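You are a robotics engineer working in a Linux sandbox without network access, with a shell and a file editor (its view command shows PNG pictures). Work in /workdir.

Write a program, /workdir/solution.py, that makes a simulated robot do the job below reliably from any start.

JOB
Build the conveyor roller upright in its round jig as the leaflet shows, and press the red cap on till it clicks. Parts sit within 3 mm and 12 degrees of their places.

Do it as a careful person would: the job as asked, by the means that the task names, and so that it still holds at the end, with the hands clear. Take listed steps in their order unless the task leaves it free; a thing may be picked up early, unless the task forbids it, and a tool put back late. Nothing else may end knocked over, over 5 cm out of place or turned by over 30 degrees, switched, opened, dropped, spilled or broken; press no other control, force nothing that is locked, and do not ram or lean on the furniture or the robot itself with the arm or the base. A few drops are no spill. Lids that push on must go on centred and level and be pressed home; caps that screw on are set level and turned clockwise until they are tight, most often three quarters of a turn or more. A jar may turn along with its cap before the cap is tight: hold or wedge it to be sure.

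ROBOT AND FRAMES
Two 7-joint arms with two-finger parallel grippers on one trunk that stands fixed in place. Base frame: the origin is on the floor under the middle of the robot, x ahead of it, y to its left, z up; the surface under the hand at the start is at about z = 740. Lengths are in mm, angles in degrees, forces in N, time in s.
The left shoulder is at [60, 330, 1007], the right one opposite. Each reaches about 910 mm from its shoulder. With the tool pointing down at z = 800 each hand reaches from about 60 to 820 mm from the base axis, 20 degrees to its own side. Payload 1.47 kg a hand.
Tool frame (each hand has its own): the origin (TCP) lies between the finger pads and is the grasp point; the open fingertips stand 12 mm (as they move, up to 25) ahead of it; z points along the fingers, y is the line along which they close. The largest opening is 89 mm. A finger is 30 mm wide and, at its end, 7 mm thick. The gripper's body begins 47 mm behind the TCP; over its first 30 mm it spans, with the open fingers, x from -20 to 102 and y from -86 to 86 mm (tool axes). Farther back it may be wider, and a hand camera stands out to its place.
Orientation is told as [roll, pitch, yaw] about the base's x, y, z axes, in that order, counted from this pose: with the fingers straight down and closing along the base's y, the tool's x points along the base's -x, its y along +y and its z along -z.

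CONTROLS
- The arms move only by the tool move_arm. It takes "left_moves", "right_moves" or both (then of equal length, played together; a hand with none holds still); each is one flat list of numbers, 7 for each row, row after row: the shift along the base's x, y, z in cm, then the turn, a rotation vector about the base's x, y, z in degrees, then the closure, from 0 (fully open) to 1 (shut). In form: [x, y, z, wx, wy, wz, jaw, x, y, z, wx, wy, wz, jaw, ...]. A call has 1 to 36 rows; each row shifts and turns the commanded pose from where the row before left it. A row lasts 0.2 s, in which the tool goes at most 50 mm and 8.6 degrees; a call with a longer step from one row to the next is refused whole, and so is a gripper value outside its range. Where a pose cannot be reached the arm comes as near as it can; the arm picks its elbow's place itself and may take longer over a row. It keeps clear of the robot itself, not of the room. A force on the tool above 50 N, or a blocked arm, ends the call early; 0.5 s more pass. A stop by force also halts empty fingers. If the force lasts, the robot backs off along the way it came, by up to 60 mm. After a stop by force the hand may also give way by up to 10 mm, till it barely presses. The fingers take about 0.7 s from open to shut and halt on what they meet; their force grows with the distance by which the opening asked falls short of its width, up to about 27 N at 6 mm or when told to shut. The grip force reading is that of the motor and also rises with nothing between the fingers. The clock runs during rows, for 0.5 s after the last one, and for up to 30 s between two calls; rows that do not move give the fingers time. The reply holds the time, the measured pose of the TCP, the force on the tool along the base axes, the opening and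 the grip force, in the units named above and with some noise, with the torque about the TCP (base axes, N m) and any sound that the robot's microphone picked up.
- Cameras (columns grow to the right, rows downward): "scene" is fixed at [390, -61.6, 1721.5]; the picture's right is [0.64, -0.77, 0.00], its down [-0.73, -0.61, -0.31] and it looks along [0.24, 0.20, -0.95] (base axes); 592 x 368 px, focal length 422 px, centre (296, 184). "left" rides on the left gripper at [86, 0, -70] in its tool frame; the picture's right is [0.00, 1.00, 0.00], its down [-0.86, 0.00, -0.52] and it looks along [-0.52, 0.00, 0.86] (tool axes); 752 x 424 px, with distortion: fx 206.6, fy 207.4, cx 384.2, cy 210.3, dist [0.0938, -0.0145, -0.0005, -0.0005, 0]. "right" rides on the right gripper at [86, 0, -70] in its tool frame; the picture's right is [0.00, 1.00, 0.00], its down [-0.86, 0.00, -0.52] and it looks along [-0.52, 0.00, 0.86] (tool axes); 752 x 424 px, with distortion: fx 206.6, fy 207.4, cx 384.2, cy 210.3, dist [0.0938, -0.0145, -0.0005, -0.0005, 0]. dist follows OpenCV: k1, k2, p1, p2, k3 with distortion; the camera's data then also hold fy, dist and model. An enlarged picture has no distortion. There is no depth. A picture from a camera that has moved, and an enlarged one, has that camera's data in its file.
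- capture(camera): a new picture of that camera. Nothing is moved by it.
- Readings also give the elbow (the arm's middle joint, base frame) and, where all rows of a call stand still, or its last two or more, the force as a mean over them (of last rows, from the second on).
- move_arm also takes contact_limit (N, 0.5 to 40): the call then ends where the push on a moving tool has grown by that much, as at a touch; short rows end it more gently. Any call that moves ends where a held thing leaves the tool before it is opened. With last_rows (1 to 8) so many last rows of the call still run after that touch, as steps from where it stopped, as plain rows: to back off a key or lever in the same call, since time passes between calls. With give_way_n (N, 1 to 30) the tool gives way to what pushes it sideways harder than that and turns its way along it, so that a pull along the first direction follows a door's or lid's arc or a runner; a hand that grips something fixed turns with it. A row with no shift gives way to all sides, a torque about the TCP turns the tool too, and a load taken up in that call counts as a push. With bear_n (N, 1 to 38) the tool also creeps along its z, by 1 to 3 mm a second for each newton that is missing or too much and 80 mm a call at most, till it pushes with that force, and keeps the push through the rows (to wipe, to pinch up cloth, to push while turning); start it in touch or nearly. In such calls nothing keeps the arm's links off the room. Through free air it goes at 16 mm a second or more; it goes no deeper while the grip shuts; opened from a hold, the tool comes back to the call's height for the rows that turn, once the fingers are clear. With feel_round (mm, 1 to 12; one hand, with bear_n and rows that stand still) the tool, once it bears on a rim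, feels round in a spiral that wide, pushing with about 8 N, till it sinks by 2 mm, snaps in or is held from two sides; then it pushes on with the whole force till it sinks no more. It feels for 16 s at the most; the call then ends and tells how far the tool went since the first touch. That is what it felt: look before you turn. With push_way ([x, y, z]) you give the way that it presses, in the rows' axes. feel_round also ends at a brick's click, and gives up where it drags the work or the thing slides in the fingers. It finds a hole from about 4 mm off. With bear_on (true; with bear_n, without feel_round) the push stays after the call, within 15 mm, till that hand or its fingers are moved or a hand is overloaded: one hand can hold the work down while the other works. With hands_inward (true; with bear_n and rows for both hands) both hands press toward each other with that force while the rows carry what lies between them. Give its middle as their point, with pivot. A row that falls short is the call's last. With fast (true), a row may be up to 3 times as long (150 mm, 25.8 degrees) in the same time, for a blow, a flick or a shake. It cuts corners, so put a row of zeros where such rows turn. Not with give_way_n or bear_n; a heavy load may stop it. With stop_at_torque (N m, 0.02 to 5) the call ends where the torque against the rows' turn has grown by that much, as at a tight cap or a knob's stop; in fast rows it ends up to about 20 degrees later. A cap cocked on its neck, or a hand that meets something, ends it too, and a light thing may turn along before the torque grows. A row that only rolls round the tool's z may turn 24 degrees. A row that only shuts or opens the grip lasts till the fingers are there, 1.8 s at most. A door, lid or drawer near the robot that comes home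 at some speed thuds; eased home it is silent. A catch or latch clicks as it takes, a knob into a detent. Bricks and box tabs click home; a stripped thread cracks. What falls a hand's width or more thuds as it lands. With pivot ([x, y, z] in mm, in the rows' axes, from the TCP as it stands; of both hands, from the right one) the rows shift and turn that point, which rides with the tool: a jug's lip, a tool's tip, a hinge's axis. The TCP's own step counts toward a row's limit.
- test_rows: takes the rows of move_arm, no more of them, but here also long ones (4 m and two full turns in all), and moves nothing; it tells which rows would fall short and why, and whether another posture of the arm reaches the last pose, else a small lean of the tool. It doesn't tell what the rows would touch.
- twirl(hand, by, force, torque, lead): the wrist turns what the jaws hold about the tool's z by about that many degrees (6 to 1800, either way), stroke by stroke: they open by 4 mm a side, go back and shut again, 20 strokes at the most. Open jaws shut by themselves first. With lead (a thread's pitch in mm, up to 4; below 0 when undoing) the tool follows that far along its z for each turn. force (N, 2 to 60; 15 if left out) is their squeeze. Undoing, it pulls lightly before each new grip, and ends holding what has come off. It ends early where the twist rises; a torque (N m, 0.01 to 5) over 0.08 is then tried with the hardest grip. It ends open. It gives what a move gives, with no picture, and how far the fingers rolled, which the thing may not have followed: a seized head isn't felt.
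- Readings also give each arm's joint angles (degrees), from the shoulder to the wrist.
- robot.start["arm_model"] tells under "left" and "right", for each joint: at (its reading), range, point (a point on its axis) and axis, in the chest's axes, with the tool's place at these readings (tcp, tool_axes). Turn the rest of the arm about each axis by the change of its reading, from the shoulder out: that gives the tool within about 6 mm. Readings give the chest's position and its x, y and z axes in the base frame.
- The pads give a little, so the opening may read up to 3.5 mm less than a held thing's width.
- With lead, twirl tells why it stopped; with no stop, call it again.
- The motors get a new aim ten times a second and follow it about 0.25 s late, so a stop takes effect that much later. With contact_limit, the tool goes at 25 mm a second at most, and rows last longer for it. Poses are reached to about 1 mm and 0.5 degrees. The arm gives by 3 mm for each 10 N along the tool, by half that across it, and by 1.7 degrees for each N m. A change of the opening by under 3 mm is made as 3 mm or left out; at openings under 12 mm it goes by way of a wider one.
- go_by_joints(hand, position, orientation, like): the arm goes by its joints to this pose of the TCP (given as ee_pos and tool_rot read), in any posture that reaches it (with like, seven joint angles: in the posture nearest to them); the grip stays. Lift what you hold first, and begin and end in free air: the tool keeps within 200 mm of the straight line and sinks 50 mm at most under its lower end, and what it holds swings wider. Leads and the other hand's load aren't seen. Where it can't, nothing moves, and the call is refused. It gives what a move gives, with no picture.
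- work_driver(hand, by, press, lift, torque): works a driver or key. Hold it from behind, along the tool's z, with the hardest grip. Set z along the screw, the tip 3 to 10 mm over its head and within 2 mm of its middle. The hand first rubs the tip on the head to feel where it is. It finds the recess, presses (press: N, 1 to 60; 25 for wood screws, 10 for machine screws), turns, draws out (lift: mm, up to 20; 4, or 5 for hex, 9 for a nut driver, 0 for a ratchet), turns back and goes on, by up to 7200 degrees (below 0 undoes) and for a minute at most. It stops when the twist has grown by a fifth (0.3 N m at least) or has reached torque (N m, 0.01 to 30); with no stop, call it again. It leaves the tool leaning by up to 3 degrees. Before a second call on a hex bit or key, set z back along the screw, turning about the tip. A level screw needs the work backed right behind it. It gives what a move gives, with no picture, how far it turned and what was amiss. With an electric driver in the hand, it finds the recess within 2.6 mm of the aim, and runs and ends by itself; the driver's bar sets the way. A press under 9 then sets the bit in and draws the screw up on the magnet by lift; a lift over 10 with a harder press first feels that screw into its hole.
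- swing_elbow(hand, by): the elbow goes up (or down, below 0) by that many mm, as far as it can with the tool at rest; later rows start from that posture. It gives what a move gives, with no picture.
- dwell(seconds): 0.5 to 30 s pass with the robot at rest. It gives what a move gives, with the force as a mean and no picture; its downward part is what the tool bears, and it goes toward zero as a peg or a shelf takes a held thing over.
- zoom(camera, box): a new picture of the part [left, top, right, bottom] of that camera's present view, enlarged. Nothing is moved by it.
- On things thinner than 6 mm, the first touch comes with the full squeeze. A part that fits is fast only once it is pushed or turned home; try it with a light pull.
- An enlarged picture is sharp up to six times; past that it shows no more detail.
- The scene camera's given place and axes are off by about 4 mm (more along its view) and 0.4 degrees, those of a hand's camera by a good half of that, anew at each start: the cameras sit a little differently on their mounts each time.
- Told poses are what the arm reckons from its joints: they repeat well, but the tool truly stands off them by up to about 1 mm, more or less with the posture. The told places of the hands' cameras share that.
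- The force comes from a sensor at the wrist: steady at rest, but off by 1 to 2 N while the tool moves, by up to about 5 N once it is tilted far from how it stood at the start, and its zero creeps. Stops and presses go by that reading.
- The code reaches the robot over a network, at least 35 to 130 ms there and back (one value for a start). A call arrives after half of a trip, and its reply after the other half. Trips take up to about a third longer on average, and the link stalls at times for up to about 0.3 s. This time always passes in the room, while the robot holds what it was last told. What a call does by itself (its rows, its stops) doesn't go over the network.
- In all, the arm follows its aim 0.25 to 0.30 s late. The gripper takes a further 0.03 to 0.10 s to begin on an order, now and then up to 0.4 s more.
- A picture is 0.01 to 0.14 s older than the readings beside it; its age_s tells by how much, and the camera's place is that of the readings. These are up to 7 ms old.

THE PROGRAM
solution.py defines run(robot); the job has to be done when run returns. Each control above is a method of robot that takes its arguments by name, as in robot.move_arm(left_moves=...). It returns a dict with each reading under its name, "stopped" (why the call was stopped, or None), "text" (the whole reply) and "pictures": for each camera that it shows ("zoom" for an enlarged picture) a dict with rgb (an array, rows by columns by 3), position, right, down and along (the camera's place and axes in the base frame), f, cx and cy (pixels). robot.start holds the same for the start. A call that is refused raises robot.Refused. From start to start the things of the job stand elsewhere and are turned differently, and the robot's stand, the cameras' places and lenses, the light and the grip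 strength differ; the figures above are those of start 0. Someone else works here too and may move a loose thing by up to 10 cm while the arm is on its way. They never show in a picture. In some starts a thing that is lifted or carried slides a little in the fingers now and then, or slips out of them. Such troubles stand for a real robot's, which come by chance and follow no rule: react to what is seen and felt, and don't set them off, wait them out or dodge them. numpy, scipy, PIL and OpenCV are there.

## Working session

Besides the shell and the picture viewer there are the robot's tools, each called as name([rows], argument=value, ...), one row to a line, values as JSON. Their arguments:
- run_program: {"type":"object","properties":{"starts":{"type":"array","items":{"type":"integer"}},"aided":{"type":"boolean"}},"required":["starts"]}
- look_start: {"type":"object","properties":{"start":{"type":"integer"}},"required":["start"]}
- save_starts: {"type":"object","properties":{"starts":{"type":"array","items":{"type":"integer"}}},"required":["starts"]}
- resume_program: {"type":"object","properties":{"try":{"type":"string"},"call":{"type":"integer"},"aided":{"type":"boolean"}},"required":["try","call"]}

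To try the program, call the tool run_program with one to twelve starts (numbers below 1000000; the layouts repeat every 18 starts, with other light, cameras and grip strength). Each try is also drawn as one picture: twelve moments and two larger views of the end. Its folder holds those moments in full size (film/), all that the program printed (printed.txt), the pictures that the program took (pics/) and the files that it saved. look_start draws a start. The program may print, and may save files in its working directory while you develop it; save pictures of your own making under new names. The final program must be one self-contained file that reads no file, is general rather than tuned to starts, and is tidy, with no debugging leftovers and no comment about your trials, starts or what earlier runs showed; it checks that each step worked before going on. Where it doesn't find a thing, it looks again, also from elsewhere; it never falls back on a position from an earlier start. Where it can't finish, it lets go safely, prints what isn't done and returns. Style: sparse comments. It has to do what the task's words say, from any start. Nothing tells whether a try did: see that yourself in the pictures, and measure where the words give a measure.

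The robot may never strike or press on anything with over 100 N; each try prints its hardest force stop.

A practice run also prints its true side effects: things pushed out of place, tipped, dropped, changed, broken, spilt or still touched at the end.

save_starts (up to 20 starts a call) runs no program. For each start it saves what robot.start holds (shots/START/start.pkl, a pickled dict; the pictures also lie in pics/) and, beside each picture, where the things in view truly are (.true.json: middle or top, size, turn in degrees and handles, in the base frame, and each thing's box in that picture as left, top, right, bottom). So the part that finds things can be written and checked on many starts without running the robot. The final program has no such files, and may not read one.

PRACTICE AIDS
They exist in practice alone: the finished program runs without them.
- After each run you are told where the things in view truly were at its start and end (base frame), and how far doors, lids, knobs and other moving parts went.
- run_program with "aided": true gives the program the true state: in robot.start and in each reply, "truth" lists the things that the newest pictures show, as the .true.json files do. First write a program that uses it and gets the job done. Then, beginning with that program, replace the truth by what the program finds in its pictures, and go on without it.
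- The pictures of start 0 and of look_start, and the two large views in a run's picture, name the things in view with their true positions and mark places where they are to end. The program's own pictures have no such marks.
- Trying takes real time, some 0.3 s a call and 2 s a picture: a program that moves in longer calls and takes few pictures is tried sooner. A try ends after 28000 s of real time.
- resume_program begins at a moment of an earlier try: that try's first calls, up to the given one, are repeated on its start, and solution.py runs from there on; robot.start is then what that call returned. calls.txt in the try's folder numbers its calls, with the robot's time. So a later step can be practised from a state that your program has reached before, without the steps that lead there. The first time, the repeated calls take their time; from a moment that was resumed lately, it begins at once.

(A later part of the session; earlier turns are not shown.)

```bash
cd /workdir; cat dev/p5_bench.py
```

```text
# ---------------------------------------------------------------- the bench

class Bench:
    """What is known of the board and the things on it."""

    def __init__(self):
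        self.top = 746.0
        self.low = self.high = None
        self.jig = self.tip = None
        self.posts = []
        self.loose = []
        self.mistaken = []
        self.built = []

    @property
    def middle(self):
        return np.r_[(self.low + self.high) / 2, self.top]

    @property
    def boss(self):
        return self.jig.at(JIG.height / 2)

    @property
    def seat(self):
        """The height at which the next part comes to rest."""
        return self.boss[2] + COLLAR + sum(part.height for part in self.built[1:])

    def set_top(self, z):
        for pose in [self.jig, self.tip] + [pose for _, pose in self.loose]:
            if pose:
                pose.middle = pose.middle + (z - self.top) * UP
        self.top = z

    def place_jig(self, jig):
        if self.tip:
            self.tip = Pose(self.tip.middle + jig.middle - self.jig.middle, self.tip.rot)
        self.jig = jig

    def off_board(self, points):
        return np.maximum(self.low - points[..., :2], points[..., :2] - self.high).max(-1)

    def floor(self, points):
        return self.top - BOARD_THICKNESS * (self.off_board(points) > 2.5)

    def on_shaft(self, z):
        foot = self.boss - BOTTOM_PIN / 2 * UP
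        return foot + (self.tip.middle - foot) * (z - foot[2]) / (self.tip.middle[2] - foot[2])

    def columns(self, without=None, built=None):
        """All obstacles as upright columns: x, y, radius and top."""
        built = self.built if built is None else built
        boss = self.boss
        columns = [[*boss[:2], 45, boss[2] - 23], [*boss[:2], 16, boss[2]]] + self.posts
        if built:
            columns.append([*boss[:2], 6, boss[2] + SHAFT.height - BOTTOM_PIN + 2])
            tops = boss[2] + COLLAR + np.cumsum([part.height for part in built[1:]])
            columns += [[*boss[:2], part.width / 2, top - 2 * part.six_sided] for part, top in zip(built[1:], tops)]
        for part, pose in self.loose:
            if pose is without:
                continue
            if part is SHAFT:
                columns += [[*pose.at(h)[:2], 9, pose.at(h)[2] + 9] for h in range(-80, 81, 10)]
            else:
                across, upright = length(pose.axis[:2]), abs(pose.axis[2])
                columns.append([*pose.middle[:2], np.hypot(part.width, across * part.height) / 2,
                                pose.middle[2] + (upright * part.height + across * part.width) / 2])
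        return np.array(columns)

    def find_board(self, views):
        points = []
        for view in views:
            labels, count = ndimage.label(ndimage.binary_opening(greenish(view), iterations=3))
            if count:
                pixels = np.argwhere(labels == 1 + np.bincount(labels.ravel())[1:].argmax())[::5, ::-1]
                points.append(view.onto(pixels.astype(float), self.top)[:, :2])
        if not points:
            raise Setback("the board is not in sight")
        self.low, self.high = np.percentile(np.concatenate(points), [0.05, 99.95], axis=0)
        if np.prod(self.high - self.low) < 1e5:
            raise Setback("too little of the board is in sight")

    def find_jig(self, views):
        found = []
        for view in views:
            for contrast, pixel in spots(view, JIG, self.top)[:4]:
                guess = Pose(view.onto(pixel, self.top + 15) + 5.5 * UP)
                ray = unit(guess.middle - view.position)
                spread = [[5, 0, 0, 0, 0, 0], [0, 5, 0, 0, 0, 0], [*ray * (0 if self.jig else 12), 0, 0, 0]]
                pose = fit([view], JIG_BASE, guess, spread, blurs=(3, 1.5, 0.7, 0.3))
                if pose.match > 0.35 and self.off_board(pose.middle) < 30:
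                    found.append((pose.match + contrast, pose))
        if not found:
            raise Setback("the jig is not in sight")
        return max(found, key=lambda f: f[0])[1]

    def find_standing_shaft(self, view):
        turned = [Pose(self.boss + (SHAFT.height / 2 - BOTTOM_PIN) * UP, turn(UP * angle)) for angle in range(0, 60, 15)]
        swings = [[*np.cross(np.radians(axis), 70 * UP), *axis] for axis in np.eye(3)[:2]]
        pose = best_fit([view], SHAFT.shape, turned, swings + [[0, 0, 1, 0, 0, 0], [0, 0, 0, 0, 0, 6]])
        found = pose.match > 0.28
        self.tip = Pose(pose.at(SHAFT.height / 2), turn(UP * azimuth_of(pose.rot[:, 0]))) if found else None
        return pose if found else None

    def find_on_shaft(self, view, part):
        shape = replace(part.shape, hexagons=())
        places = [Pose(self.on_shaft(z + part.height / 2), self.tip.rot) for z in np.arange(self.seat, self.tip.middle[2] + 2)]
        guesses = sorted(places, key=lambda pose: -match_of([view], shape, pose, 1.0))[:9:4] + places[:1]
        spread = [0.7, 0.7, 1.2, 1, 1, 6 if shape.teeth else 0]
        pose = best_of(*(fit_closely([view], shape, guess, spread) for guess in guesses))
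        astray = length(pose.middle - self.on_shaft(pose.middle[2]))
        if pose.match < 0.55 * part.sure or astray > 5 or pose.at(-part.height / 2)[2] < self.seat - 4:
            return None
        return pose if colour_share(view, part, pose) > 0.22 else None

    def stuck(self, part, pose):
        return part is not SHAFT and pose.at(-part.height / 2)[2] > self.seat + 7

    def at_rest(self, view, part, pose, within):
        """The pose, set level and onto the board or table if it is nearly so."""
        if part.reversible and pose.axis[2] < 0:
            pose = flipped(pose)
        if part is SHAFT or propped(part, pose):
            return pose
        standing = abs(pose.axis[2]) > 0.7
        z = self.floor(pose.middle) + (part.height if standing else part.width) / 2
        if abs(pose.middle[2] - z) > within:
            return pose
        level = turn_between(pose.axis, unit(pose.axis * ([0, 0, 1] if standing else [1, 1, 0]))) @ pose.rot
        guess = Pose(view.onto(view.project(pose.middle), z), level)
        return Pose(fit([view], part.shape, guess, [0.5, 0.5, 0, 0, 0, 0], blurs=(0.3, 0.1)).middle, level, pose.match)

    def stack_mask(self, view, with_base):
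        """The pixels that show the jig, what stands in it, or the shaft's cradle."""
        mask = np.zeros(view.rgb.shape[:2], np.uint8)
        posts = len(self.posts)
        columns = self.columns()[:2 + posts + len(self.built)]
        bottoms = [self.top, columns[0, 3]] + [self.top] * posts + [self.boss[2]] * len(self.built)
        for (x, y, radius, top), bottom in list(zip(columns, bottoms))[0 if with_base else 1:]:
            points = np.concatenate([ring(radius + 2, z, 24)[:, 0] for z in (bottom, top)]) + [x, y, 0]
            cv2.fillConvexPoly(mask, cv2.convexHull(view.project(points).clip(-9000, 9000).astype(np.int32)), 1)
        return mask > 0

    def candidates(self, view, part):
        """The pixels at which a loose part of this kind may be, each with its contrast."""
        hidden = None if part.colour in HUES else self.stack_mask(view, part.colour == "black")
        found = []
        for contrast, pixel in spots(view, part, self.top, hidden)[:30]:
            place = view.onto(pixel, self.top + 7)
            if part.colour in HUES or (place[0] > self.low[0] - 45 and view.shows(place[None])[0]):
                found.append((contrast * (0.4 if self.off_board(place) > 35 else 1), pixel))
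        return sorted(found, key=lambda spot: -spot[0])[:10]

    def sightings(self, view, part):
        if part is SHAFT:
            poses = [fit_lying_shaft([view], guess) for guess in shaft_guesses(view, self.top)]
            return [(pose.match, pose) for pose in poses if pose.match > 0.15]
        found = []
        for contrast, pixel in self.candidates(view, part):
            shape = replace(part.shape, hexagons=())
            pose = best_fit([view], shape, upright_guesses(view, part, pixel, self.top), [3, 3, 1, 3, 3, 0])
            if part.colour in HUES or pose.match + contrast > 0.55:
                found.append((pose.match + contrast, pose))
        return found

    def take_stock(self, views):
        """Lists the loose parts anew, the likeliest sightings of each kind."""
        wanted, first = ORDER[len(self.built):], not self.loose and not self.built
        self.loose = []
        for part in dict.fromkeys(wanted):
            sightings = [(merit * 0.5 ** self.doubts(part, pose), pose)
                         for view in views for merit, pose in self.sightings(view, part)]
            distinct = []
            for _, pose in sorted(sightings, key=lambda sighting: -sighting[0]):
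                if all(length((pose.middle - other.middle)[:2]) > 30 for other in distinct):
                    distinct.append(pose)
            self.loose += [(part, pose) for pose in distinct[:wanted.count(part)]]
            if first:
                self.mistaken += [(part, pose.middle) for pose in distinct[wanted.count(part):]]

    def doubts(self, part, pose):
        return (sum(kind is part and length((at - pose.middle)[:2]) < 20 for kind, at in self.mistaken)
                + (self.off_board(pose.middle) > 35))

    def count_in(self, part):
        self.built.append(part)
        alike = sorted((pose for kind, pose in self.loose if kind is part), key=lambda pose: -pose.match)
        for pose in alike[ORDER[len(self.built):].count(part):]:
            self.update(pose)

    def update(self, old, part=None, new=None):
        self.loose = [entry for entry in self.loose if entry[1] is not old] + ([(part, new)] if new else [])

    def free_places(self):
        """Places on the board with room round them, the roomiest and most central first."""
        places = np.array([[x, y, self.top] for x in np.arange(self.low[0] + 45, self.high[0] - 40, 25)
                           for y in np.arange(self.low[1] + 60, self.high[1] - 55, 25)])
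        columns = self.columns()
        room = (np.linalg.norm(places[:, None, :2] - columns[:, :2], axis=2) - columns[:, 2]).min(1)
        merit = np.minimum(room, 75) - 0.08 * np.linalg.norm(places - self.middle + [50, 0, 0], axis=1)
        return [places[k] for k in np.argsort(-merit) if room[k] > 38]


# ---------------------------------------------------------------- planning

@lru_cache
def hand_points(opening):
    """The hand as balls in the tool frame: x, y, z and radius."""
    half, tip = opening / 2, tip_reach(opening)
    boxes = [([-21, 0, -100], [29, 51, -46]), ([-38, 0, -150], [38, 51, -100]), ([-56, 0, -120], [-33, 25, -80]),
             ([-15, half, tip - 40], [15, half + 7, tip]), ([-10, half + 7, tip - 56], [10, half + 16, tip - 9]),
             ([-15, half, -75], [15, half * 0.75 + 50, tip - 50])]
    points = [np.stack(np.meshgrid(*[np.linspace(a, b, 2 + int((b - a) / 8)) for a, b in zip(low, high)]), -1)
              for low, high in boxes]
    camera = [(75, -76), (95, -64), (110, -87), (90, -99)]
    points += [line([a[0], y, a[1]], [b[0], y, b[1]], 6)[:, 0] for a, b in zip(camera, camera[1:] + camera[:1])
               for y in (0, 6, 13)]
    points = np.concatenate([p.reshape(-1, 3) for p in points])
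    points = np.concatenate([points, points * [1, -1, 1]])
    return np.r_[np.c_[points, np.zeros(len(points))], [[0, 0, z, 50] for z in range(-180, -241, -20)]]


def clearance(points, radii, columns):
    low = points[:, 2] - radii < columns[:, 3].max() + 15
    points, radii = points[low, None], radii[low, None]
    aside = np.hypot(points[..., 0] - columns[:, 0], points[..., 1] - columns[:, 1]) - columns[:, 2] - 2
    return (np.maximum(aside, points[..., 2] - columns[:, 3]) - radii).min(initial=15)


def park_pose(arm):
    return np.array([350.0, 290.0 * arm.kinematics.outward, 1100.0]), leaning(0, 40)


def upright_hold(held, azimuth):
    """Tool axes, turned to the azimuth, with which the held part stands upright."""
    rot = leaning(azimuth)
    return turn_between(rot @ held.axis, UP) @ rot


def propped(part, pose):
    """Whether a part neither stands nor lies flat, so that it is best set down before it is used."""
    return part is not SHAFT and abs(wrap(tilt_of(pose.axis), 90)) > 6


def right_way_up(part, held):
    """A held pose, with that end of a reversible part called its top which the hand can turn upward."""
    return flipped(held) if part.reversible and not -45 < upright_lean(held.axis) <= 135 else held


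@dataclass
class Reach:
    arm: Arm
    pos: np.ndarray
    rot: np.ndarray
    opening: float
    cost: float

    def holding(self, part, pose):
        """The pose that a part has in the tool frame once the pads have squared it up."""
        held = pose.inside(self.pos, self.rot)
        square = unit(held.axis * ([0, 1, 0] if abs(held.axis[1]) > 0.7 else [1, 0, 1]))
        return right_way_up(part, Pose(held.middle * [1, 0, 1], turn_between(held.axis, square) @ held.rot, 1.0))


class Planner:
    def __init__(self, bench):
        self.bench = bench

    def balls(self, arm, pos, rot, opening):
        hand = hand_points(round(opening))
        back, wrist = arm.kinematics.wrist(pos, rot)
        onward = unit(arm.kinematics.shoulder - wrist) + 0.1 * UP
        forearm = np.r_[np.linspace(back, wrist, 4), wrist + np.arange(20, 161, 20)[:, None] * onward]
        return np.r_[pos + hand[:, :3] @ rot.T, forearm], np.r_[hand[:, 3], np.full(len(forearm), 50)]

    def floor_gap(self, arm, pos, rot, opening):
        points, radii = self.balls(arm, pos, rot, opening)
        return (points[:, 2] - radii - self.bench.floor(points)).min()

    def gap(self, arm, pos, rot, opening, columns):
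        return clearance(*self.balls(arm, pos, rot, opening), columns)

    def strain(self, arm, pos, rot):
        """How awkward a pose is for the arm; infinite if it is out of reach."""
        body = arm.kinematics
        back, wrist = body.wrist(pos, rot)
        stretch, out = length(wrist - body.shoulder), body.outward * (wrist - body.shoulder)[1]
        idle = park_pose(arm)[0] * [1, -1, 1]
        if not 130 < stretch < 638 or out > 50 or length((back - idle)[:2]) < 150:
            return np.inf
        twist = abs(wrap(azimuth_of(np.cross(UP, rot[:, 1])) - azimuth_of(back - body.shoulder)))
        return np.inf if twist > 135 else twist + max(stretch - 590, 0) + 0.15 * max(-out - 330, 0) + max(out, 0)

    def over(self, arm, pos, rot, hang=0.0):
        """Where the hand can come in and leave above pos. `hang` is how far a held thing reaches below the TCP."""
        clear = max(self.bench.columns()[:, 3].max() + 52, self.bench.top + 150) if self.bench.jig else pos[2]
        high = np.r_[pos[:2], max(pos[2], clear + max(hang, 28))]
        wrist = arm.kinematics.wrist(high, rot)[1] - arm.kinematics.shoulder
        excess = length(wrist[:2]) - np.sqrt(max(625 ** 2 - wrist[2] ** 2, 0))
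        return high - max(excess, 0) * unit(wrist * [1, 1, 0])

    def confirmed(self, options):
        """The cheapest option that the arm's joints allow."""
        for reach in sorted((o for o in options if o.cost < np.inf), key=lambda o: o.cost)[:12]:
            body = reach.arm.kinematics
            joints, _ = body.posture(reach.pos, reach.rot)
            if joints is not None and body.follow(joints, self.over(reach.arm, reach.pos, reach.rot), reach.rot) is not None:
                return reach
        return None

    def passable(self, arm, part, held, waypoints, goal):
        """Whether straight moves through the waypoints are free for hand and part, and leave the goal within reach."""
        columns, body = self.bench.columns(), arm.kinematics
        pos, rot, joints = arm.aim, arm.aim_rot, arm.joints
        for next_pos, next_rot in waypoints:
            shift, spin = next_pos - pos, turn_of(next_rot @ rot.T)
            count = 1 + int(max(length(shift) / 20, length(spin) / 8))
            for _ in range(count):
                pos, rot = pos + shift / count, turn(spin / count) @ rot
                joints = body.follow(joints, pos, rot)
                if joints is None or body.elbow_out(body.forward(joints)[2]) > 40:
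                    return False
                rims = part.rims(held.carried(pos, rot))
                points, radii = self.balls(arm, pos, rot, part.span(held))
                points, radii = np.r_[points, rims], np.r_[radii, np.zeros(len(rims))]
                if clearance(points, radii, columns) < 6 or (points[:, 2] - radii).min() < self.bench.top + 10:
                    return False
        joints = body.follow(joints, goal, rot)
        return joints is not None and np.all((joints > body.limits[0] + 10) & (joints < body.limits[1] - 10))

    def reach(self, arm, pos, rot, width, columns, cost=0.0):
        """A pose that the hand comes down to from above, opened round a width, with what it costs."""
        cost += self.strain(arm, pos, rot)
        if cost < np.inf:
            way = np.linspace(pos + HOVER * UP, self.over(arm, pos, rot), 4)
            for play in (12, 7):
                gap = min(self.gap(arm, at, rot, width + play, columns) for at in (pos, *way[1:3]))
                if gap > 1:
                    return Reach(arm, pos, rot, width + play, cost + 5 * max(10 - gap, 0) + 5 * (12 - play))
        return Reach(arm, pos, rot, width, np.inf)

    def grip(self, arm, middle, depth, span, azimuth, lean, columns, cost):
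        """A grip whose lowest pad corners reach `depth` below a part's middle, or as far as the floor lets them."""
        rot, side, angle = leaning(azimuth, lean), np.sign(lean), np.radians(abs(lean))
        behind = depth * np.tan(angle)
        ahead = min(depth / np.tan(angle), 30 / np.cos(angle) - behind)
        corner = middle - depth * UP - side * (ahead - behind) / 2 * heading(azimuth)
        pos = corner - rot @ (finger_corner(span - 1.5) * [side, 1, 1])
        if self.strain(arm, pos, rot) < np.inf:
            lift = max(0, *(SKIM - self.floor_gap(arm, pos, rot, span + play) for play in (-1.5, 12)))
            if lift < min(depth + 1.5, 7.5):
                return self.reach(arm, pos + lift * UP, rot, span, columns, cost + 8 * lift)
        return Reach(arm, pos, rot, span, np.inf)

    def grips(self, arms, part, pose, handy=True, built=None):
        """Grips on a loose part. The handy ones hold it the way that it can go into the stack."""
        middle, azimuth = pose.middle, azimuth_of(pose.axis)
        if abs(pose.axis[2]) > 0.7:
            depth = part.height / 2 - SKIM
            leans = (LEAN,) if handy else (LEAN, 25, 62, 5, -20)
            ways = [(part.width, a, lean, 300 * abs(pose.axis @ heading(a + 90)) + abs(lean - LEAN))
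                    for a in range(-130, 131, 10) for lean in leans]
        else:
            middle = pose.at(-2.5 * (part is SHAFT))
            depth = np.clip(middle[2] - self.bench.floor(middle) - SKIM, 4, 14)
            leans = (-22, -12, -4) if part is SHAFT else (-43, -32, -22, -12, -4)
            turns = (0, 180) if part.reversible or not handy else (0,)
            ways = [(part.width, azimuth + t, lean, 1.5 * abs(lean + 25))
                    for t in turns for lean in (leans if handy else (-20, 5, 25, LEAN))]
            if not handy and part is not SHAFT:
                ways += [(part.height, azimuth + t, lean, 30) for t in (90, -90) for lean in (-20, 5, 25, LEAN)]
        columns = self.bench.columns(pose, built)
        grips = [self.grip(arm, middle, depth, span, a, lean, columns, cost) for arm in arms for span, a, lean, cost in ways]
        return sorted((grip for grip in grips if grip.cost < np.inf), key=lambda grip: grip.cost)

    def ways_on(self, arm, part, held):
        """Poses at which the hand can let go of the part at its place in the stack."""
        bench = self.bench
        if abs(held.axis[1]) > 0.1 or not 38 < upright_lean(held.axis) < 95:
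            return
        columns, azimuths = bench.columns(), np.arange(-130, 131, 10.0)
        if part is SHAFT:
            seated, travel, drops = bench.boss + (SHAFT.height / 2 - BOTTOM_PIN) * UP, BOTTOM_PIN, (0,)
        else:
            seated = np.r_[bench.boss[:2], bench.seat + part.height / 2]
            travel = bench.tip.middle[2] - bench.seat
            drops = np.arange(0, np.clip(travel - 7 - TOP_PIN * part.six_sided, 1, 40), 1.5)
            if part.six_sided:
                first = azimuth_of(bench.tip.rot[:, 0]) - azimuth_of(upright_hold(held, 0) @ held.rot[:, 0])
                azimuths = wrap(first + np.arange(0, 360, 60))
        for azimuth in azimuths:
            rot = upright_hold(held, azimuth)
            pos = seated - rot @ held.middle
            cost = max(self.strain(arm, pos + rise * UP, rot) for rise in (0, travel + 15))
            for drop in drops if cost < np.inf else ():
                if self.gap(arm, pos + drop * UP, rot, part.width + 3, columns) > 0.8:
                    yield Reach(arm, pos + drop * UP, rot, part.width + 14, cost + drop)
                    break

    def straight_plan(self, arms, part, pose):
        """A grip from which the same hand can put the part in its place."""
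        if propped(part, pose):
            return None
        options = []
        for arm in arms:
            for grip in self.grips([arm], part, pose)[:8 if part.six_sided else 4]:
                onward = min((way.cost for way in self.ways_on(arm, part, grip.holding(part, pose))), default=np.inf)
                options.append(replace(grip, cost=grip.cost + onward))
        return self.confirmed(options)

    def plan(self, arms, part, pose):
        return self.straight_plan(arms, part, pose) or self.confirmed(self.grips(arms, part, pose, handy=False))

    def lookout(self, arms, point):
        """A pose from which a hand's camera sees a point from above."""
        options = []
        for arm in arms:
            azimuth = azimuth_of(point - arm.kinematics.shoulder)
            for back in (0, 70, 140, 210, 280):
                pos, rot = point + 200 * UP - back * heading(azimuth), leaning(azimuth)
                options.append(Reach(arm, pos, rot, FULL_OPENING, self.strain(arm, pos, rot) + back / 3))
        return self.confirmed(options)

    def serves_stack(self, arm):
        """Whether the arm can work at the top of the stack from a wide enough range of sides."""
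        top = self.bench.boss + 160 * UP
        return sum(self.strain(arm, top - rot @ finger_corner(30), rot) < np.inf
                   for rot in map(leaning, range(-130, 131, 10))) > 6

    def way_down(self, arm, arms, part, held):
        """A pose at which the hand can leave the part on a free place, so that a handy grip is then to be had."""
        takers = [other for other in arms if self.serves_stack(other)] or arms
        upright = upright_lean(held.axis)
        holds = [(leaning(0, np.clip(lean, -32, 60)), False) for lean in wrap(upright + np.array([90, -90]))
                 if -55 < lean < 75]
        if abs(held.axis[1]) > 0.7:
            holds = [(leaning(0, 25), False)]
        elif part is not SHAFT and -30 < upright < 72:
            holds.insert(0, (upright_hold(held, 0), True))
        for allowed in (50, 110, 200):
            for hold, standing in holds:
                for place in self.bench.free_places()[:60]:
                    way = self.way_down_at(place, arm, takers, part, held, hold, standing, allowed + 60 * (not standing))
                    if way:
                        return way
        raise Setback(f"there is no free place for the {part.name}")

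    def way_down_at(self, place, arm, takers, part, held, hold, standing, allowed):
        bench, columns = self.bench, self.bench.columns()

        def handy(pose):
            grips = self.grips(takers, part, pose, built=bench.built if part is SHAFT else ORDER)
            return grips and grips[0].cost < allowed

        rest = place + (part.height if standing else part.width) / 2 * UP
        if standing and not handy(Pose(rest)):
            return None
        options = []
        for azimuth in range(-130, 131, 10):
            rot = turn(UP * azimuth) @ hold
            pos = rest - rot @ held.middle
            rims = part.rims(held.carried(pos, rot))
            if self.strain(arm, pos, rot) > allowed + 25 or bench.off_board(rims).max() > -10:
                continue
            if clearance(rims, np.zeros(len(rims)), columns) < 12:
                continue
            lift = max(0, SKIM - self.floor_gap(arm, pos, rot, part.span(held)), place[2] - rims[:, 2].min())
            if lift < 12 and (standing or handy(Pose(rest, lying(azimuth_of(rot @ held.axis))))):
                options.append(self.reach(arm, pos + lift * UP, rot, part.span(held), columns))
        return self.confirmed([option for option in options if option.cost < allowed + 25])
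```

```bash
cd /workdir; cat dev/p6_job.py; cat dev/tail.py; cat dev/mk.sh dev/lg.sh
```

```text
# ---------------------------------------------------------------- the job

class Job:
    def __init__(self, robot):
        self.robot = robot
        self.arms = [Arm(robot, side) for side in ("left", "right")]
        self.bench = Bench()
        self.planner = Planner(self.bench)
        self.load = None
        self.surveys = 0

    # ---- getting about

    def hang(self, rot):
        """How far the held part reaches below the TCP."""
        if not self.load:
            return 0.0
        _, part, held = self.load
        return -part.rims(held.carried(np.zeros(3), rot))[:, 2].min()

    def rise(self, arm):
        high = self.planner.over(arm, arm.aim, arm.aim_rot, self.hang(arm.aim_rot))
        if high[2] > arm.aim[2] + 1:
            straight = HOVER
            if self.bench.tip and length((arm.aim - self.bench.boss)[:2]) < 35:
                straight = max(HOVER, self.bench.tip.middle[2] + 45 - arm.aim[2])
            arm.go(arm.aim + min(straight, high[2] - arm.aim[2]) * UP, step=15)
            arm.go(high, step=30)

    def park(self, arm):
        if not arm.parked:
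            self.rise(arm)
            arm.travel(*park_pose(arm))
            arm.parked = True

    def come_over(self, arm, pos, rot):
        for other in self.arms:
            if other is not arm:
                self.park(other)
        self.rise(arm)
        arm.travel(self.planner.over(arm, pos, rot, self.hang(rot)), rot, toward=pos)

    def carry(self, pos, rot, goal):
        """Takes the held part to a pose, by a short and low way if there is one."""
        arm, part, held = self.load
        climb = max(pos[2] - arm.aim[2], 0) * UP
        ways = [[], [(arm.aim + climb / 2, arm.aim_rot)], [(arm.aim + climb, arm.aim_rot)],
                [(arm.aim + climb + 45 * UP, arm.aim_rot), (pos + 45 * UP, rot)]]
        for waypoints in ways:
            if self.planner.passable(arm, part, held, waypoints + [(pos, rot)], goal):
                for waypoint in waypoints:
                    arm.go(*waypoint)
                break
        else:
            self.come_over(arm, pos, rot)
        arm.go(pos, rot, rest=2)

    def feel_down(self, arm, by, step, force=4):
        """Lowers the hand. Returns False if it met something."""
        return arm.shift(-by * UP, step=step, contact_limit=force)

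    # ---- looking

    def look_from(self, arm, eye, rot, point, zoom):
        self.come_over(arm, eye - rot @ CAMERA_PLACE, rot)
        arm.go(opening=FULL_OPENING, rest=2)
        return arm.look(point, zoom)

    def get_ready(self):
        for arm in self.arms:
            self.park(arm)
            arm.go(opening=FULL_OPENING, rest=1)
        self.bench.find_board([arm.look(np.array([600.0, 0.0, self.bench.top]), 1.1) for arm in self.arms])
        for arm in self.arms:
            self.calibrate(arm)
        self.survey()

    def calibrate(self, arm):
        """Finds where the hand's camera truly sits, by the fingers' outline against the board."""
        found = []
        for ahead, aside in ((-20, 170), (20, 90), (-10, 230), (30, 30)):
            arm.mount = np.zeros(3)
            rot = leaning(0)
            eye = self.bench.middle + [ahead, aside * arm.kinematics.outward, 340]
            view = self.look_from(arm, eye, rot, eye - rot @ (CAMERA_PLACE - [0, 0, 5]), 2.6)
            (pos, rot, opening), view.hand = view.hand, None
            guesses = [Pose(pos + deeper * view.axes[2] + lower * view.axes[1], rot)
                       for deeper in (-7, 0, 7) for lower in (-5, 0, 5)]
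            pads = best_fit([view], Pads(opening), guesses, [2, 2, 2, 0, 0, 0], blurs=(1, 0.5, 0.2), trust=0.001)
            found.append(pads.inside(pos, rot))
            if pads.match > 0.68:
                break
        if best_of(*found).match < 0.45:
            raise Setback(f"the {arm.side} camera does not see its fingers well")
        arm.mount = -best_of(*found).middle

    def survey(self):
        """Looks over the whole board, each time from somewhere else."""
        bench = self.bench
        ahead, aside, height = ((-110, 170, 450), (-40, 110, 420), (-130, 250, 470), (-70, 210, 380))[self.surveys % 4]
        self.surveys += 1
        views = []
        for arm in self.arms:
            side = arm.kinematics.outward
            eye = bench.middle + [ahead, aside * side, height]
            views.append(self.look_from(arm, eye, leaning(0, 23), bench.middle + [-15, 170 * side, 0], height / 250))
        jig = bench.find_jig(views)
        if bench.jig is None or length((jig.middle - bench.jig.middle)[:2]) > 8:
            first = bench.jig is None
            bench.place_jig(jig)
            self.measure_jig(self.look_at_stack(), 4 * first)
            bench.top = bench.jig.middle[2] - JIG.height / 2
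        bench.find_board(views)
        bench.take_stock(views)

    def look_at_stack(self, aside=0):
        bench = self.bench
        back, height = (30, 230) if bench.tip is None else (180, 335)
        options = []
        for arm in self.arms:
            azimuth = azimuth_of(bench.boss - arm.kinematics.shoulder) + aside * arm.kinematics.outward
            eye, rot = bench.boss - back * heading(azimuth) + height * UP, leaning(azimuth)
            options.append((self.planner.strain(arm, eye - rot @ CAMERA_PLACE, rot) + 40 * arm.parked, eye, rot, arm))
        _, eye, rot, arm = min(options, key=lambda option: option[0])
        return self.look_from(arm, eye, rot, bench.boss + (-10 if bench.tip is None else 70) * UP, 3.6)

    def measure_jig(self, view, depth=0):
        bench = self.bench
        shape = JIG_BASE if bench.tip else JIG.shape
        jig = best_of(fit_closely([view], shape, bench.jig, [3, 3, depth, 0, 0, 0]),
                      fit_closely([view], shape, bench.jig, [0.8, 0.8, 0, 0, 0, 0]))
        if jig.match < 0.3:
            raise Setback("the jig is not where it was")
        if not bench.tip or length(jig.middle - bench.jig.middle) > 2:
            bench.place_jig(jig)

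    def measure_tip(self, view, free, spread, needed):
        """Measures where the shaft's tip is and how its flats are turned. Returns whether it was seen well."""
        bench = self.bench
        shape = shaft_top(free)
        guess = Pose(np.r_[bench.tip.middle[:2], bench.boss[2] + SHAFT.height - BOTTOM_PIN], bench.tip.rot)
        tip = fit_closely([view], replace(shape, hexagons=(), prism=()), guess, [spread, spread, 0, 0, 0, 0])
        if shape.hexagons:
            turned = [Pose(tip.middle, tip.rot @ turn(UP * angle)) for angle in range(-30, 30, 3)]
            tip = max(turned, key=lambda pose: match_of([view], shape, pose, 0.2))
            tip = fit([view], shape, tip, [0.2, 0.2, 0.3, 0, 0, 2], blurs=(0.2, 0.1))
        if tip.match > needed:
            bench.tip = tip
        return tip.match > needed

    def inspect(self, part):
        """The part's pose if it is in the jig or on the shaft."""
        for aside in (0, 25):
            view = self.look_at_stack(aside)
            self.measure_jig(view)
            pose = self.bench.find_standing_shaft(view) if part is SHAFT else self.bench.find_on_shaft(view, part)
            if pose:
                return pose
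        return None

    def locate(self, arm, part, expected):
        """Finds the part from high above, near where it was seen last."""
        bench = self.bench
        arm.go(opening=FULL_OPENING, rest=2)
        view = arm.look(expected.middle, 2.6 if part is SHAFT else 3)
        if part is SHAFT:
            guesses = [expected, flipped(expected)] + shaft_guesses(view, bench.top, 1)
            pose = best_of(*(fit_lying_shaft([view], guess) for guess in guesses))
            pose = best_of(pose, *(fit_lying_shaft([view], way, (-9, 0, 9)) for way in (pose, flipped(pose))))
            pose = pose if pose.match > 0.3 else None
        else:
            pixels = [pixel for _, pixel in bench.candidates(view, part)]
            pixels.sort(key=lambda pixel: length(pixel - view.project(expected.middle)))
            pose = recognise(view, part, pixels[:4], bench.top)
        if pose is None:
            bench.mistaken.append((part, expected.middle))
            raise Setback(f"the {part.name} is not where it was seen")
        pose = bench.at_rest(view, part, pose, 6)
        bench.update(expected, part, pose)
        return pose

    def refine(self, arm, part, pose):
        """The part's pose from close above."""
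        view = arm.look(pose.middle, 2.4 if part is SHAFT else 4)
        pose = fit_lying_shaft([view], pose) if part is SHAFT else fit_part([view], part, pose, 1.5, 3)
        if pose.match < 0.65 * part.sure:
            raise Setback(f"the {part.name} is no longer under the hand")
        return self.bench.at_rest(view, part, pose, 3.5)

    def holds(self):
        arm, part, held = self.load
        return abs(arm.width - part.span(held) + 0.7) < 3

    def look_in_hand(self):
        """Measures how the part sits between the fingers. Returns the picture."""
        arm, part, held = self.load
        if not self.holds():
            raise Setback(f"the {part.name} is not between the fingers")
        point, zoom = (held.at(35), 1.3) if part is SHAFT else (held.middle, 4 if part.width > 30 else 6)
        view = arm.look(arm.pos + arm.rot @ point, zoom)
        pose = fit_held(view, part, held.carried(*view.hand[:2]))
        if pose.match < 0.55 * part.sure:
            raise Setback(f"the {part.name} sits badly between the fingers")
        self.load = arm, part, right_way_up(part, pose.inside(*view.hand[:2]))
        return view

    # ---- picking up and putting down

    def approach(self, part, pose):
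        """Brings a hand over a loose part. Returns its pose and a grip, if there is one."""
        planner = self.planner
        first = planner.plan(self.arms, part, pose) or planner.lookout(self.arms, pose.middle)
        if first is None:
            self.bench.mistaken.append((part, pose.middle))
            raise Setback(f"the {part.name} is out of reach")
        self.come_over(first.arm, first.pos, first.rot)
        pose = self.locate(first.arm, part, pose)
        grip = planner.plan(self.arms, part, pose)
        if grip and (grip.arm is not first.arm or length(grip.pos - first.pos) > 10 or length(grip.rot - first.rot) > 0.05):
            self.come_over(grip.arm, grip.pos, grip.rot)
        return pose, grip

    def pick(self, part, expected, grip, lift=HOVER):
        """Takes the part from under the hand. Returns the pose that it had."""
        bench, arm = self.bench, grip.arm
        arm.go(opening=FULL_OPENING)
        arm.go(grip.pos + HOVER * UP, grip.rot, step=30, rest=2)
        pose = self.refine(arm, part, expected)
        span = part.span(grip.holding(part, expected))
        if abs(pose.axis[2]) < 0.7:
            spin = turn(UP * wrap(azimuth_of(pose.axis) - azimuth_of(expected.axis), 180))
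            grip.pos, grip.rot = expected.middle + spin @ (grip.pos - expected.middle), spin @ grip.rot
        grip.pos = grip.pos + pose.middle - expected.middle
        grip.pos = grip.pos + max(0, SKIM - self.planner.floor_gap(arm, grip.pos, grip.rot, span - 1.5)) * UP
        if part is SHAFT and not bench.posts and pose.middle[2] > bench.top + 14:
            bench.posts = [[*pose.at(h)[:2], 13, pose.middle[2] + 1] for h in (-37.5, 32.5)]
        arm.go(opening=grip.opening)
        arm.settle(grip.pos + HOVER * UP, grip.rot, 0.8)
        self.reach_down(grip, part, span)
        held = replace(grip, pos=arm.pos, rot=arm.rot).holding(part, pose)
        bench.update(expected)
        self.load = arm, part, held
        arm.move(opening=0, rest=2)
        if not self.holds():
            raise Setback(f"the fingers missed the {part.name}")
        arm.go(arm.aim + lift * UP, step=12, rest=2)
        return pose

    def reach_down(self, grip, part, span):
        """Lowers the open fingers round the part, as far as the surface under it lets them."""
        arm, bench = grip.arm, self.bench
        gap, gap_shut = (self.planner.floor_gap(arm, grip.pos, grip.rot, w) for w in (grip.opening, span - 1.5))
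        beyond = gap + 3 if gap_shut < 4 else 0
        if not (self.feel_down(arm, HOVER - 6, 4) and self.feel_down(arm, 6 + beyond, 1, 3)):
            touched = arm.pos[2] - (grip.pos[2] - gap)
            if touched > gap + 3:
                raise Setback(f"the fingers met something beside the {part.name}")
            if beyond and abs(touched) < 3 and bench.off_board(grip.pos) < -25:
                bench.set_top(bench.top + touched / 2)
            arm.go(arm.aim + (gap - gap_shut + 1) * UP)
        arm.go(rest=2)

    def let_go(self, opening):
        arm, self.load = self.load[0], None
        arm.go(opening=opening, rest=1)

    def put_aside(self):
        arm, part, held = self.load
        way = self.planner.way_down(arm, self.arms, part, held)
        self.carry(way.pos + 35 * UP, way.rot, way.pos)
        if self.feel_down(arm, 25, 3):
            self.feel_down(arm, 12, 1)
        self.let_go(way.opening)
        pose = held.carried(arm.pos, arm.rot)
        standing = abs(pose.axis[2]) > 0.7
        pose.middle[2] = self.bench.top + (part.height if standing else part.width) / 2
        pose.rot = pose.rot if standing else lying(azimuth_of(pose.axis))
        self.bench.update(None, part, pose)
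        self.rise(arm)
        return pose

    def make_room(self, part, pose):
        """Moves the nearest loose neighbour of a part that no hand can get at."""
        for kind, other in sorted(self.bench.loose, key=lambda entry: length(entry[1].middle - pose.middle))[1:]:
            if length(other.middle - pose.middle) < 130 and self.planner.plan(self.arms, kind, other):
                return self.shift_aside(kind, other)
        raise Setback(f"no hand can get at the {part.name}")

    def shift_aside(self, part, pose):
        pose, grip = self.approach(part, pose)
        if grip is None:
            raise Setback(f"no hand can get at the {part.name}")
        self.pick(part, pose, grip)
        self.put_aside()

    def fetch(self, part):
        """Ends with the part held so that it can go into the stack, after setting it down elsewhere if need be."""
        poses = [pose for kind, pose in self.bench.loose if kind is part]
        if not poses:
            raise Setback(f"the {part.name} is not in sight")
        pose = min(poses, key=lambda p: length(p.middle - self.bench.boss) + 400 * self.bench.doubts(part, p))
        for _ in range(4):
            pose, grip = self.approach(part, pose)
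            if grip is None:
                self.make_room(part, pose)
                continue
            way = None if propped(part, self.pick(part, pose, grip)) else self.way_on()
            if way:
                return way
            pose = self.put_aside()
        raise Setback(f"the {part.name} cannot be held the right way")

    def take_off(self, part, pose):
        """Lifts a part that is stuck on the shaft off it."""
        grip = self.planner.confirmed(self.planner.grips(self.arms, part, pose))
        if grip is None:
            raise Setback(f"no hand can get at the {part.name} on the shaft")
        self.come_over(grip.arm, grip.pos, grip.rot)
        self.pick(part, pose, grip, self.bench.tip.middle[2] + 10 - pose.at(-part.height / 2)[2])
        way = self.way_on()
        if way is None:
            raise Setback(f"the {part.name} is held the wrong way")
        return way

    def way_on(self):
        arm, part, held = self.load
        if next(self.planner.ways_on(arm, part, held), None) is None:
            return None
        self.look_in_hand()
        return self.planner.confirmed(self.planner.ways_on(*self.load))

    def clear_the_way(self):
        """Moves the parts that the stack would later bar the way to."""
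        for part, pose in list(self.bench.loose):
            if part is not SHAFT and length((pose.middle - self.bench.boss)[:2]) < 200:
                grips = self.planner.grips(self.arms, part, pose, built=ORDER)
                if not grips or grips[0].cost > 130:
                    self.shift_aside(part, pose)

    # ---- building

    def stand_shaft(self, way):
        bench, arm = self.bench, way.arm
        ahead = unit(way.rot[:, 2] * [1, 1, 0])
        inward = np.cross(UP, ahead) * np.sign(np.cross(UP, ahead) @ (arm.kinematics.shoulder - way.pos) + 1e-6)
        self.carry(way.pos + (BOTTOM_PIN + 25) * UP - 55 * ahead + 45 * inward, way.rot, way.pos)
        self.measure_jig(arm.look(bench.boss, 4))
        for offset in ((0, 0), (2.2, 0), (-2.2, 0), (4.4, 0), (-4.4, 0), (0, 2.2), (0, -2.2)):
            self.look_in_hand()
            held = self.load[2]
            rot = turn_between(way.rot @ held.axis, UP) @ way.rot
            aim = bench.boss + offset[0] * ahead + offset[1] * inward
            arm.settle(aim + 12 * UP - rot @ held.at(-SHAFT.height / 2), rot)
            self.feel_down(arm, 12 + BOTTOM_PIN + 4, 1.4)
            if self.foot_height() < bench.boss[2] - 9:
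                bench.tip = Pose(bench.boss + (SHAFT.height - BOTTOM_PIN) * UP)
                self.let_go(way.opening + 10)
                arm.go(arm.aim - 45 * ahead, step=15)
                return
            arm.go(arm.aim + 8 * UP, rest=2)
        raise Setback("the shaft does not go into the jig")

    def foot_height(self):
        arm, part, held = self.load
        return held.carried(arm.pos, arm.rot).at(-part.height / 2)[2]

    def line_up(self, rot):
        """Brings the held part's bore right over the shaft's tip. Returns the tool axes."""
        arm, part, held = self.load
        tip = self.bench.tip
        rot = turn_between(rot @ held.axis, UP) @ rot
        if part.six_sided:
            rot = turn(UP * wrap(azimuth_of(tip.rot[:, 0]) - azimuth_of(rot @ held.rot[:, 0]), 60)) @ rot
        arm.settle(tip.middle + 6 * UP - rot @ held.at(-part.height / 2), rot, 0.4)
        return rot

    def thread(self, way):
        bench = self.bench
        arm, part, held = self.load
        ahead = unit(way.rot[:, 2] * [1, 1, 0])
        lowest = (way.pos + way.rot @ held.middle)[2] - part.height / 2
        behind = way.pos + (bench.tip.middle[2] + 10 - lowest) * UP - (part.width / 2 + 16) * ahead
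        self.carry(behind, way.rot, way.pos)
        for _ in range(3):
            self.look_in_hand()
            if not 30 < upright_lean(self.load[2].axis) < 97:
                raise Setback(f"the {part.name} has swivelled between the fingers")
            if not self.measure_tip(arm.look(bench.tip.at(-15), 6), bench.tip.middle[2] - bench.seat, 1.5, 0.2):
                raise Setback("the shaft's tip is not where it was")
            rot = self.line_up(way.rot)
            if part.six_sided and abs(upright_lean(self.load[2].axis) - LEAN) < 4:
                self.measure_tip(self.look_in_hand(), bench.tip.middle[2] - bench.seat, 0.6, 0.45)
                self.line_up(rot)
            if self.slide_down(lowest):
                self.let_go(way.opening)
                arm.go(arm.aim + 1.5 * UP - (part.width / 2 + 32) * ahead, step=15)
                return
            arm.go(arm.aim + (bench.tip.middle[2] + 10 - self.foot_height()) * UP, step=6)
            arm.go(arm.aim - (part.width / 2 + 16) * ahead, rest=2)
        raise Setback(f"the {part.name} does not go down the shaft")

    def slide_down(self, lowest):
        """Lowers the held part along the shaft. Returns whether it got far enough to be let go."""
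        (arm, part, _), bench = self.load, self.bench
        tip = bench.tip.middle[2]
        end = lowest - (2 if lowest < bench.seat + 1 else 0)
        enough = tip - (TOP_PIN + 5 if part.six_sided else 3 if part is CAP else 9)
        for twist in (15, -30, 45, 0) if part.six_sided else (0,):
            for z, step in ((tip - TOP_PIN - 5, 1.4), (lowest + 4, 4), (end, 1)):
                z, foot = max(z, end), self.foot_height()
                if z < foot - 0.3:
                    if not arm.move(arm.aim + bench.on_shaft(z) - bench.on_shaft(foot), step=step, contact_limit=5):
                        break
            if not self.holds():
                raise Setback(f"the {part.name} left the fingers")
            if self.foot_height() < max(enough, lowest + 3):
                return True
            if not twist or self.foot_height() > tip - 15:
                break
            axis, third = bench.on_shaft(arm.aim[2]), turn(UP * twist / 3)
            arm.go(arm.aim + 4 * UP)
            for _ in range(3):
                arm.go(axis + third @ (arm.aim - axis), third @ arm.aim_rot)
        return False

    def press_cap(self, cap):
        """Presses on the cap with the shut fingers, harder and harder, till it clicks."""
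        bench, planner = self.bench, self.planner
        top = bench.on_shaft(cap.at(CAP.height / 2)[2])
        options = []
        for arm in self.arms:
            for lean in (12, 20, 30, 40, 50):
                for azimuth in range(-90, 91, 15):
                    rot = leaning(azimuth, lean)
                    pos = top - rot @ finger_corner(0)
                    options.append(Reach(arm, pos, rot, 0, planner.strain(arm, pos, rot) + 2 * lean + 30 * arm.parked))
        way = planner.confirmed(options)
        if way is None:
            raise Setback("no hand can get at the cap's top")
        arm = way.arm
        self.come_over(arm, way.pos, way.rot)
        arm.go(opening=0, rest=1)
        arm.settle(way.pos + 8 * UP)
        self.feel_down(arm, 16, 1, 3)
        arm.clicked = False
        for force in (14, 26, 38):
            arm.press_down(force)
            if arm.clicked or arm.stopped:
                break
        arm.shift(25 * UP, step=5)

    def add(self, part, again):
        bench = self.bench
        pose = self.inspect(part) if again else None
        if pose is None or bench.stuck(part, pose):
            way = self.take_off(part, pose) if pose else self.fetch(part)
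            self.stand_shaft(way) if part is SHAFT else self.thread(way)
            pose = self.inspect(part)
        if pose is None or bench.stuck(part, pose):
            raise Setback(f"the {part.name} is not in its place")
        if part is CAP:
            self.press_cap(pose)
            if self.inspect(part) is None:
                raise Setback("the cap came off")
        bench.count_in(part)

    def free_hands(self):
        if self.load:
            arm, part, _ = self.load
            if self.holds():
                self.put_aside()
            else:
                self.let_go(max(part.width, arm.width) + 14)
        for arm in self.arms:
            if not arm.parked:
                self.rise(arm)

    def persist(self, step, tries):
        """Tries a step till it works. After a setback the hands are freed and the bench is looked over."""
        for attempt in range(tries):
            try:
                if attempt:
                    self.free_hands()
                    if self.bench.jig:
                        self.survey()
                return step(attempt > 0)
            except (Setback, self.robot.Refused) as trouble:
                print(f"Setback: {trouble}.")
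        raise GiveUp

    def build(self):
        self.persist(lambda again: self.get_ready(), 3)
        try:
            self.persist(lambda again: self.clear_the_way(), 3)
        except GiveUp:
            self.persist(lambda again: self.free_hands(), 3)
        for part in ORDER:
            self.persist(lambda again: self.add(part, again), 10)

    def withdraw(self):
        for step in (self.free_hands, *(lambda arm=arm: self.park(arm) for arm in self.arms)):
            try:
                step()
            except (Setback, self.robot.Refused) as trouble:
                print(f"Setback: {trouble}.")


def run(robot):
    job = Job(robot)
    try:
        job.build()
    except GiveUp:
        print("Not done: " + ", ".join(part.name for part in ORDER[len(job.bench.built):]) + ".")
    job.withdraw()


# ================= development logging
import pickle, time, traceback
_log = open('log.txt', 'w', buffering=1); _views = []; _depth = [0]; _t0 = time.time(); _state = {'t': 0, 'truth': {}}
def _f(x):
    if isinstance(x, Pose): return f"Pose({np.round(x.middle,1).tolist()} tilt {tilt_of(x.axis):.1f}@{azimuth_of(x.axis):.0f} spin {azimuth_of(x.rot[:,0])%60:.1f} m {x.match:.2f})"
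    if isinstance(x, Part): return x.name
    if isinstance(x, Arm): return x.side
    if isinstance(x, View): return f"view{x.n}"
    if isinstance(x, Reach): return f"Reach({x.arm.side} {np.round(x.pos).tolist()} az {azimuth_of(np.cross(x.rot[:,1],UP))+180:.0f} lean {np.degrees(np.arctan2(x.rot[2,0],-x.rot[2,2])):.0f} cost {x.cost:.0f})"
    if isinstance(x, np.ndarray): return 'R' if x.ndim > 1 else str(np.round(x, 1).tolist())
    if isinstance(x, (list, tuple)): return '[' + ', '.join(map(_f, x)) + ']'
    if isinstance(x, float): return f"{x:.1f}"
    return str(x)
def _p(*a): print(f"{_state['t']:6.1f} {time.time()-_t0:4.0f} " + ' ' * _depth[0], *a, file=_log)
def _wrap(cls, name, after=None, enter=True):
    fn = getattr(cls, name)
    def w(self, *a, **k):
        if enter: _p(name, *map(_f, a))
        _depth[0] += 1
        try: r = fn(self, *a, **k)
        except Exception as e:
            _depth[0] -= 1; _p(name, '!!', repr(e)[:150]); raise
        _depth[0] -= 1
        if after or r is not None: _p(name, '->', _f(r) if r is not None else '', after(self) if after else '')
        return r
    setattr(cls, name, w)
def _held(j):
    a, p, h = j.load
    return f"held {np.round(h.middle,1).tolist()} lean {np.degrees(np.arctan2(h.axis[0],-h.axis[2])):.1f} roll {np.degrees(h.axis[1]):.1f} m {h.match:.2f} w {a.width}"
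for _n in ('pick', 'put_aside', 'stand_shaft', 'thread', 'press_cap', 'add', 'free_hands', 'survey', 'come_over', 'approach', 'take_off', 'make_room', 'shift_aside'):
    if hasattr(Job, _n): _wrap(Job, _n)
for _n in ('inspect', 'locate', 'refine', 'way_on'): _wrap(Job, _n, enter=False)
_wrap(Job, 'slide_down', lambda j: f"foot {j.foot_height():.1f} seat {j.bench.seat:.1f}", False)
_wrap(Job, 'look_in_hand', _held, False)
_wrap(Job, 'measure_jig', lambda j: _f(j.bench.jig) + f' v{len(_views)-1}', False)
_wrap(Job, 'measure_tip', lambda j: _f(j.bench.tip) + f' v{len(_views)-1}', False)
_wrap(Job, 'calibrate', lambda j: _f([a.mount for a in j.arms]), False)
_wrap(Planner, 'plan', enter=False); _wrap(Planner, 'way_down', enter=False)
_wrap(Bench, 'take_stock', lambda b: f"board {_f(b.low)} {_f(b.high)} {b.top:.1f}" + ''.join(f"\n\t\t{p.name} {_f(q)}" for p, q in b.loose), False)
_look = Arm.look
def _look2(self, *a):
    v = _look(self, *a); v.n = len(_views)
    _views.append(dict(rgb=v.rgb.astype('u1'), position=v.position, right=v.axes[0], down=v.axes[1], along=v.axes[2], f=v.focal,
                       cx=v.middle[0] + .5, cy=v.middle[1] + .5, hand=v.hand, t=_state['t'], truth=_state.get('last')))
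    return v
Arm.look = _look2
class _Spy:
    def __init__(self, robot): self._r = robot; self._n = 0
    def __getattr__(self, name):
        fn = getattr(self._r, name)
        if name in ('start', 'Refused'): return fn
        def call(**k):
            r = fn(**k); self._n += 1; _state['t'] = r.get('t', _state['t']); _state['last'] = r.get('truth')
            side = k.get('hand') or ('left' if 'left_moves' in k else 'right')
            odd = [l for l in r['text'].split('\n') if any(w in l for w in ('sound', 'lean', 'short', 'heard'))]
            if name != 'zoom' and (r['stopped'] and 'as much as was asked' not in r['stopped'] or odd or _state.get('verbose')):
                _p(f'   #{self._n}', side, r[side + '_ee_pos'], 'F', r.get(side + '_mean force', r[side + '_force']), 'w', r[side + '_grip_width'], str(r['stopped'])[:70], *[o[:150] for o in odd])
            return r
        return call
_press = Job.press_cap
def _press2(self, *a):
    _state['verbose'] = True
    try: return _press(self, *a)
    finally: _state['verbose'] = False
Job.press_cap = _press2
_run = run
def run(robot):
    try: _run(_Spy(robot))
    except Exception: _p(traceback.format_exc()); print(traceback.format_exc()[-600:])
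    pickle.dump(_views, open('views.pkl', 'wb'))
cd /workdir/dev; cat p[0-9]*.py > final.py; cat final.py ${1:-tail.py} > ../solution.py; python3 -m pyflakes final.py 2>/dev/null; python3 -c "exec(open('../solution.py').read().replace(\"open('log.txt'\",\"open('/dev/null'\"))"
# usage: lg.sh run_folder [from-pattern] [lines]
grep -v $'^\t' /workdir/runs/$1/log.txt | grep -v -E ' (come_over|plan|locate|measure_jig) ' | awk -v p="${2:-.}" '$0~p{f=1} f' | sed 's/Pose//; s/  */ /g' | cut -c1-${4:-150} | head -${3:-60}
```

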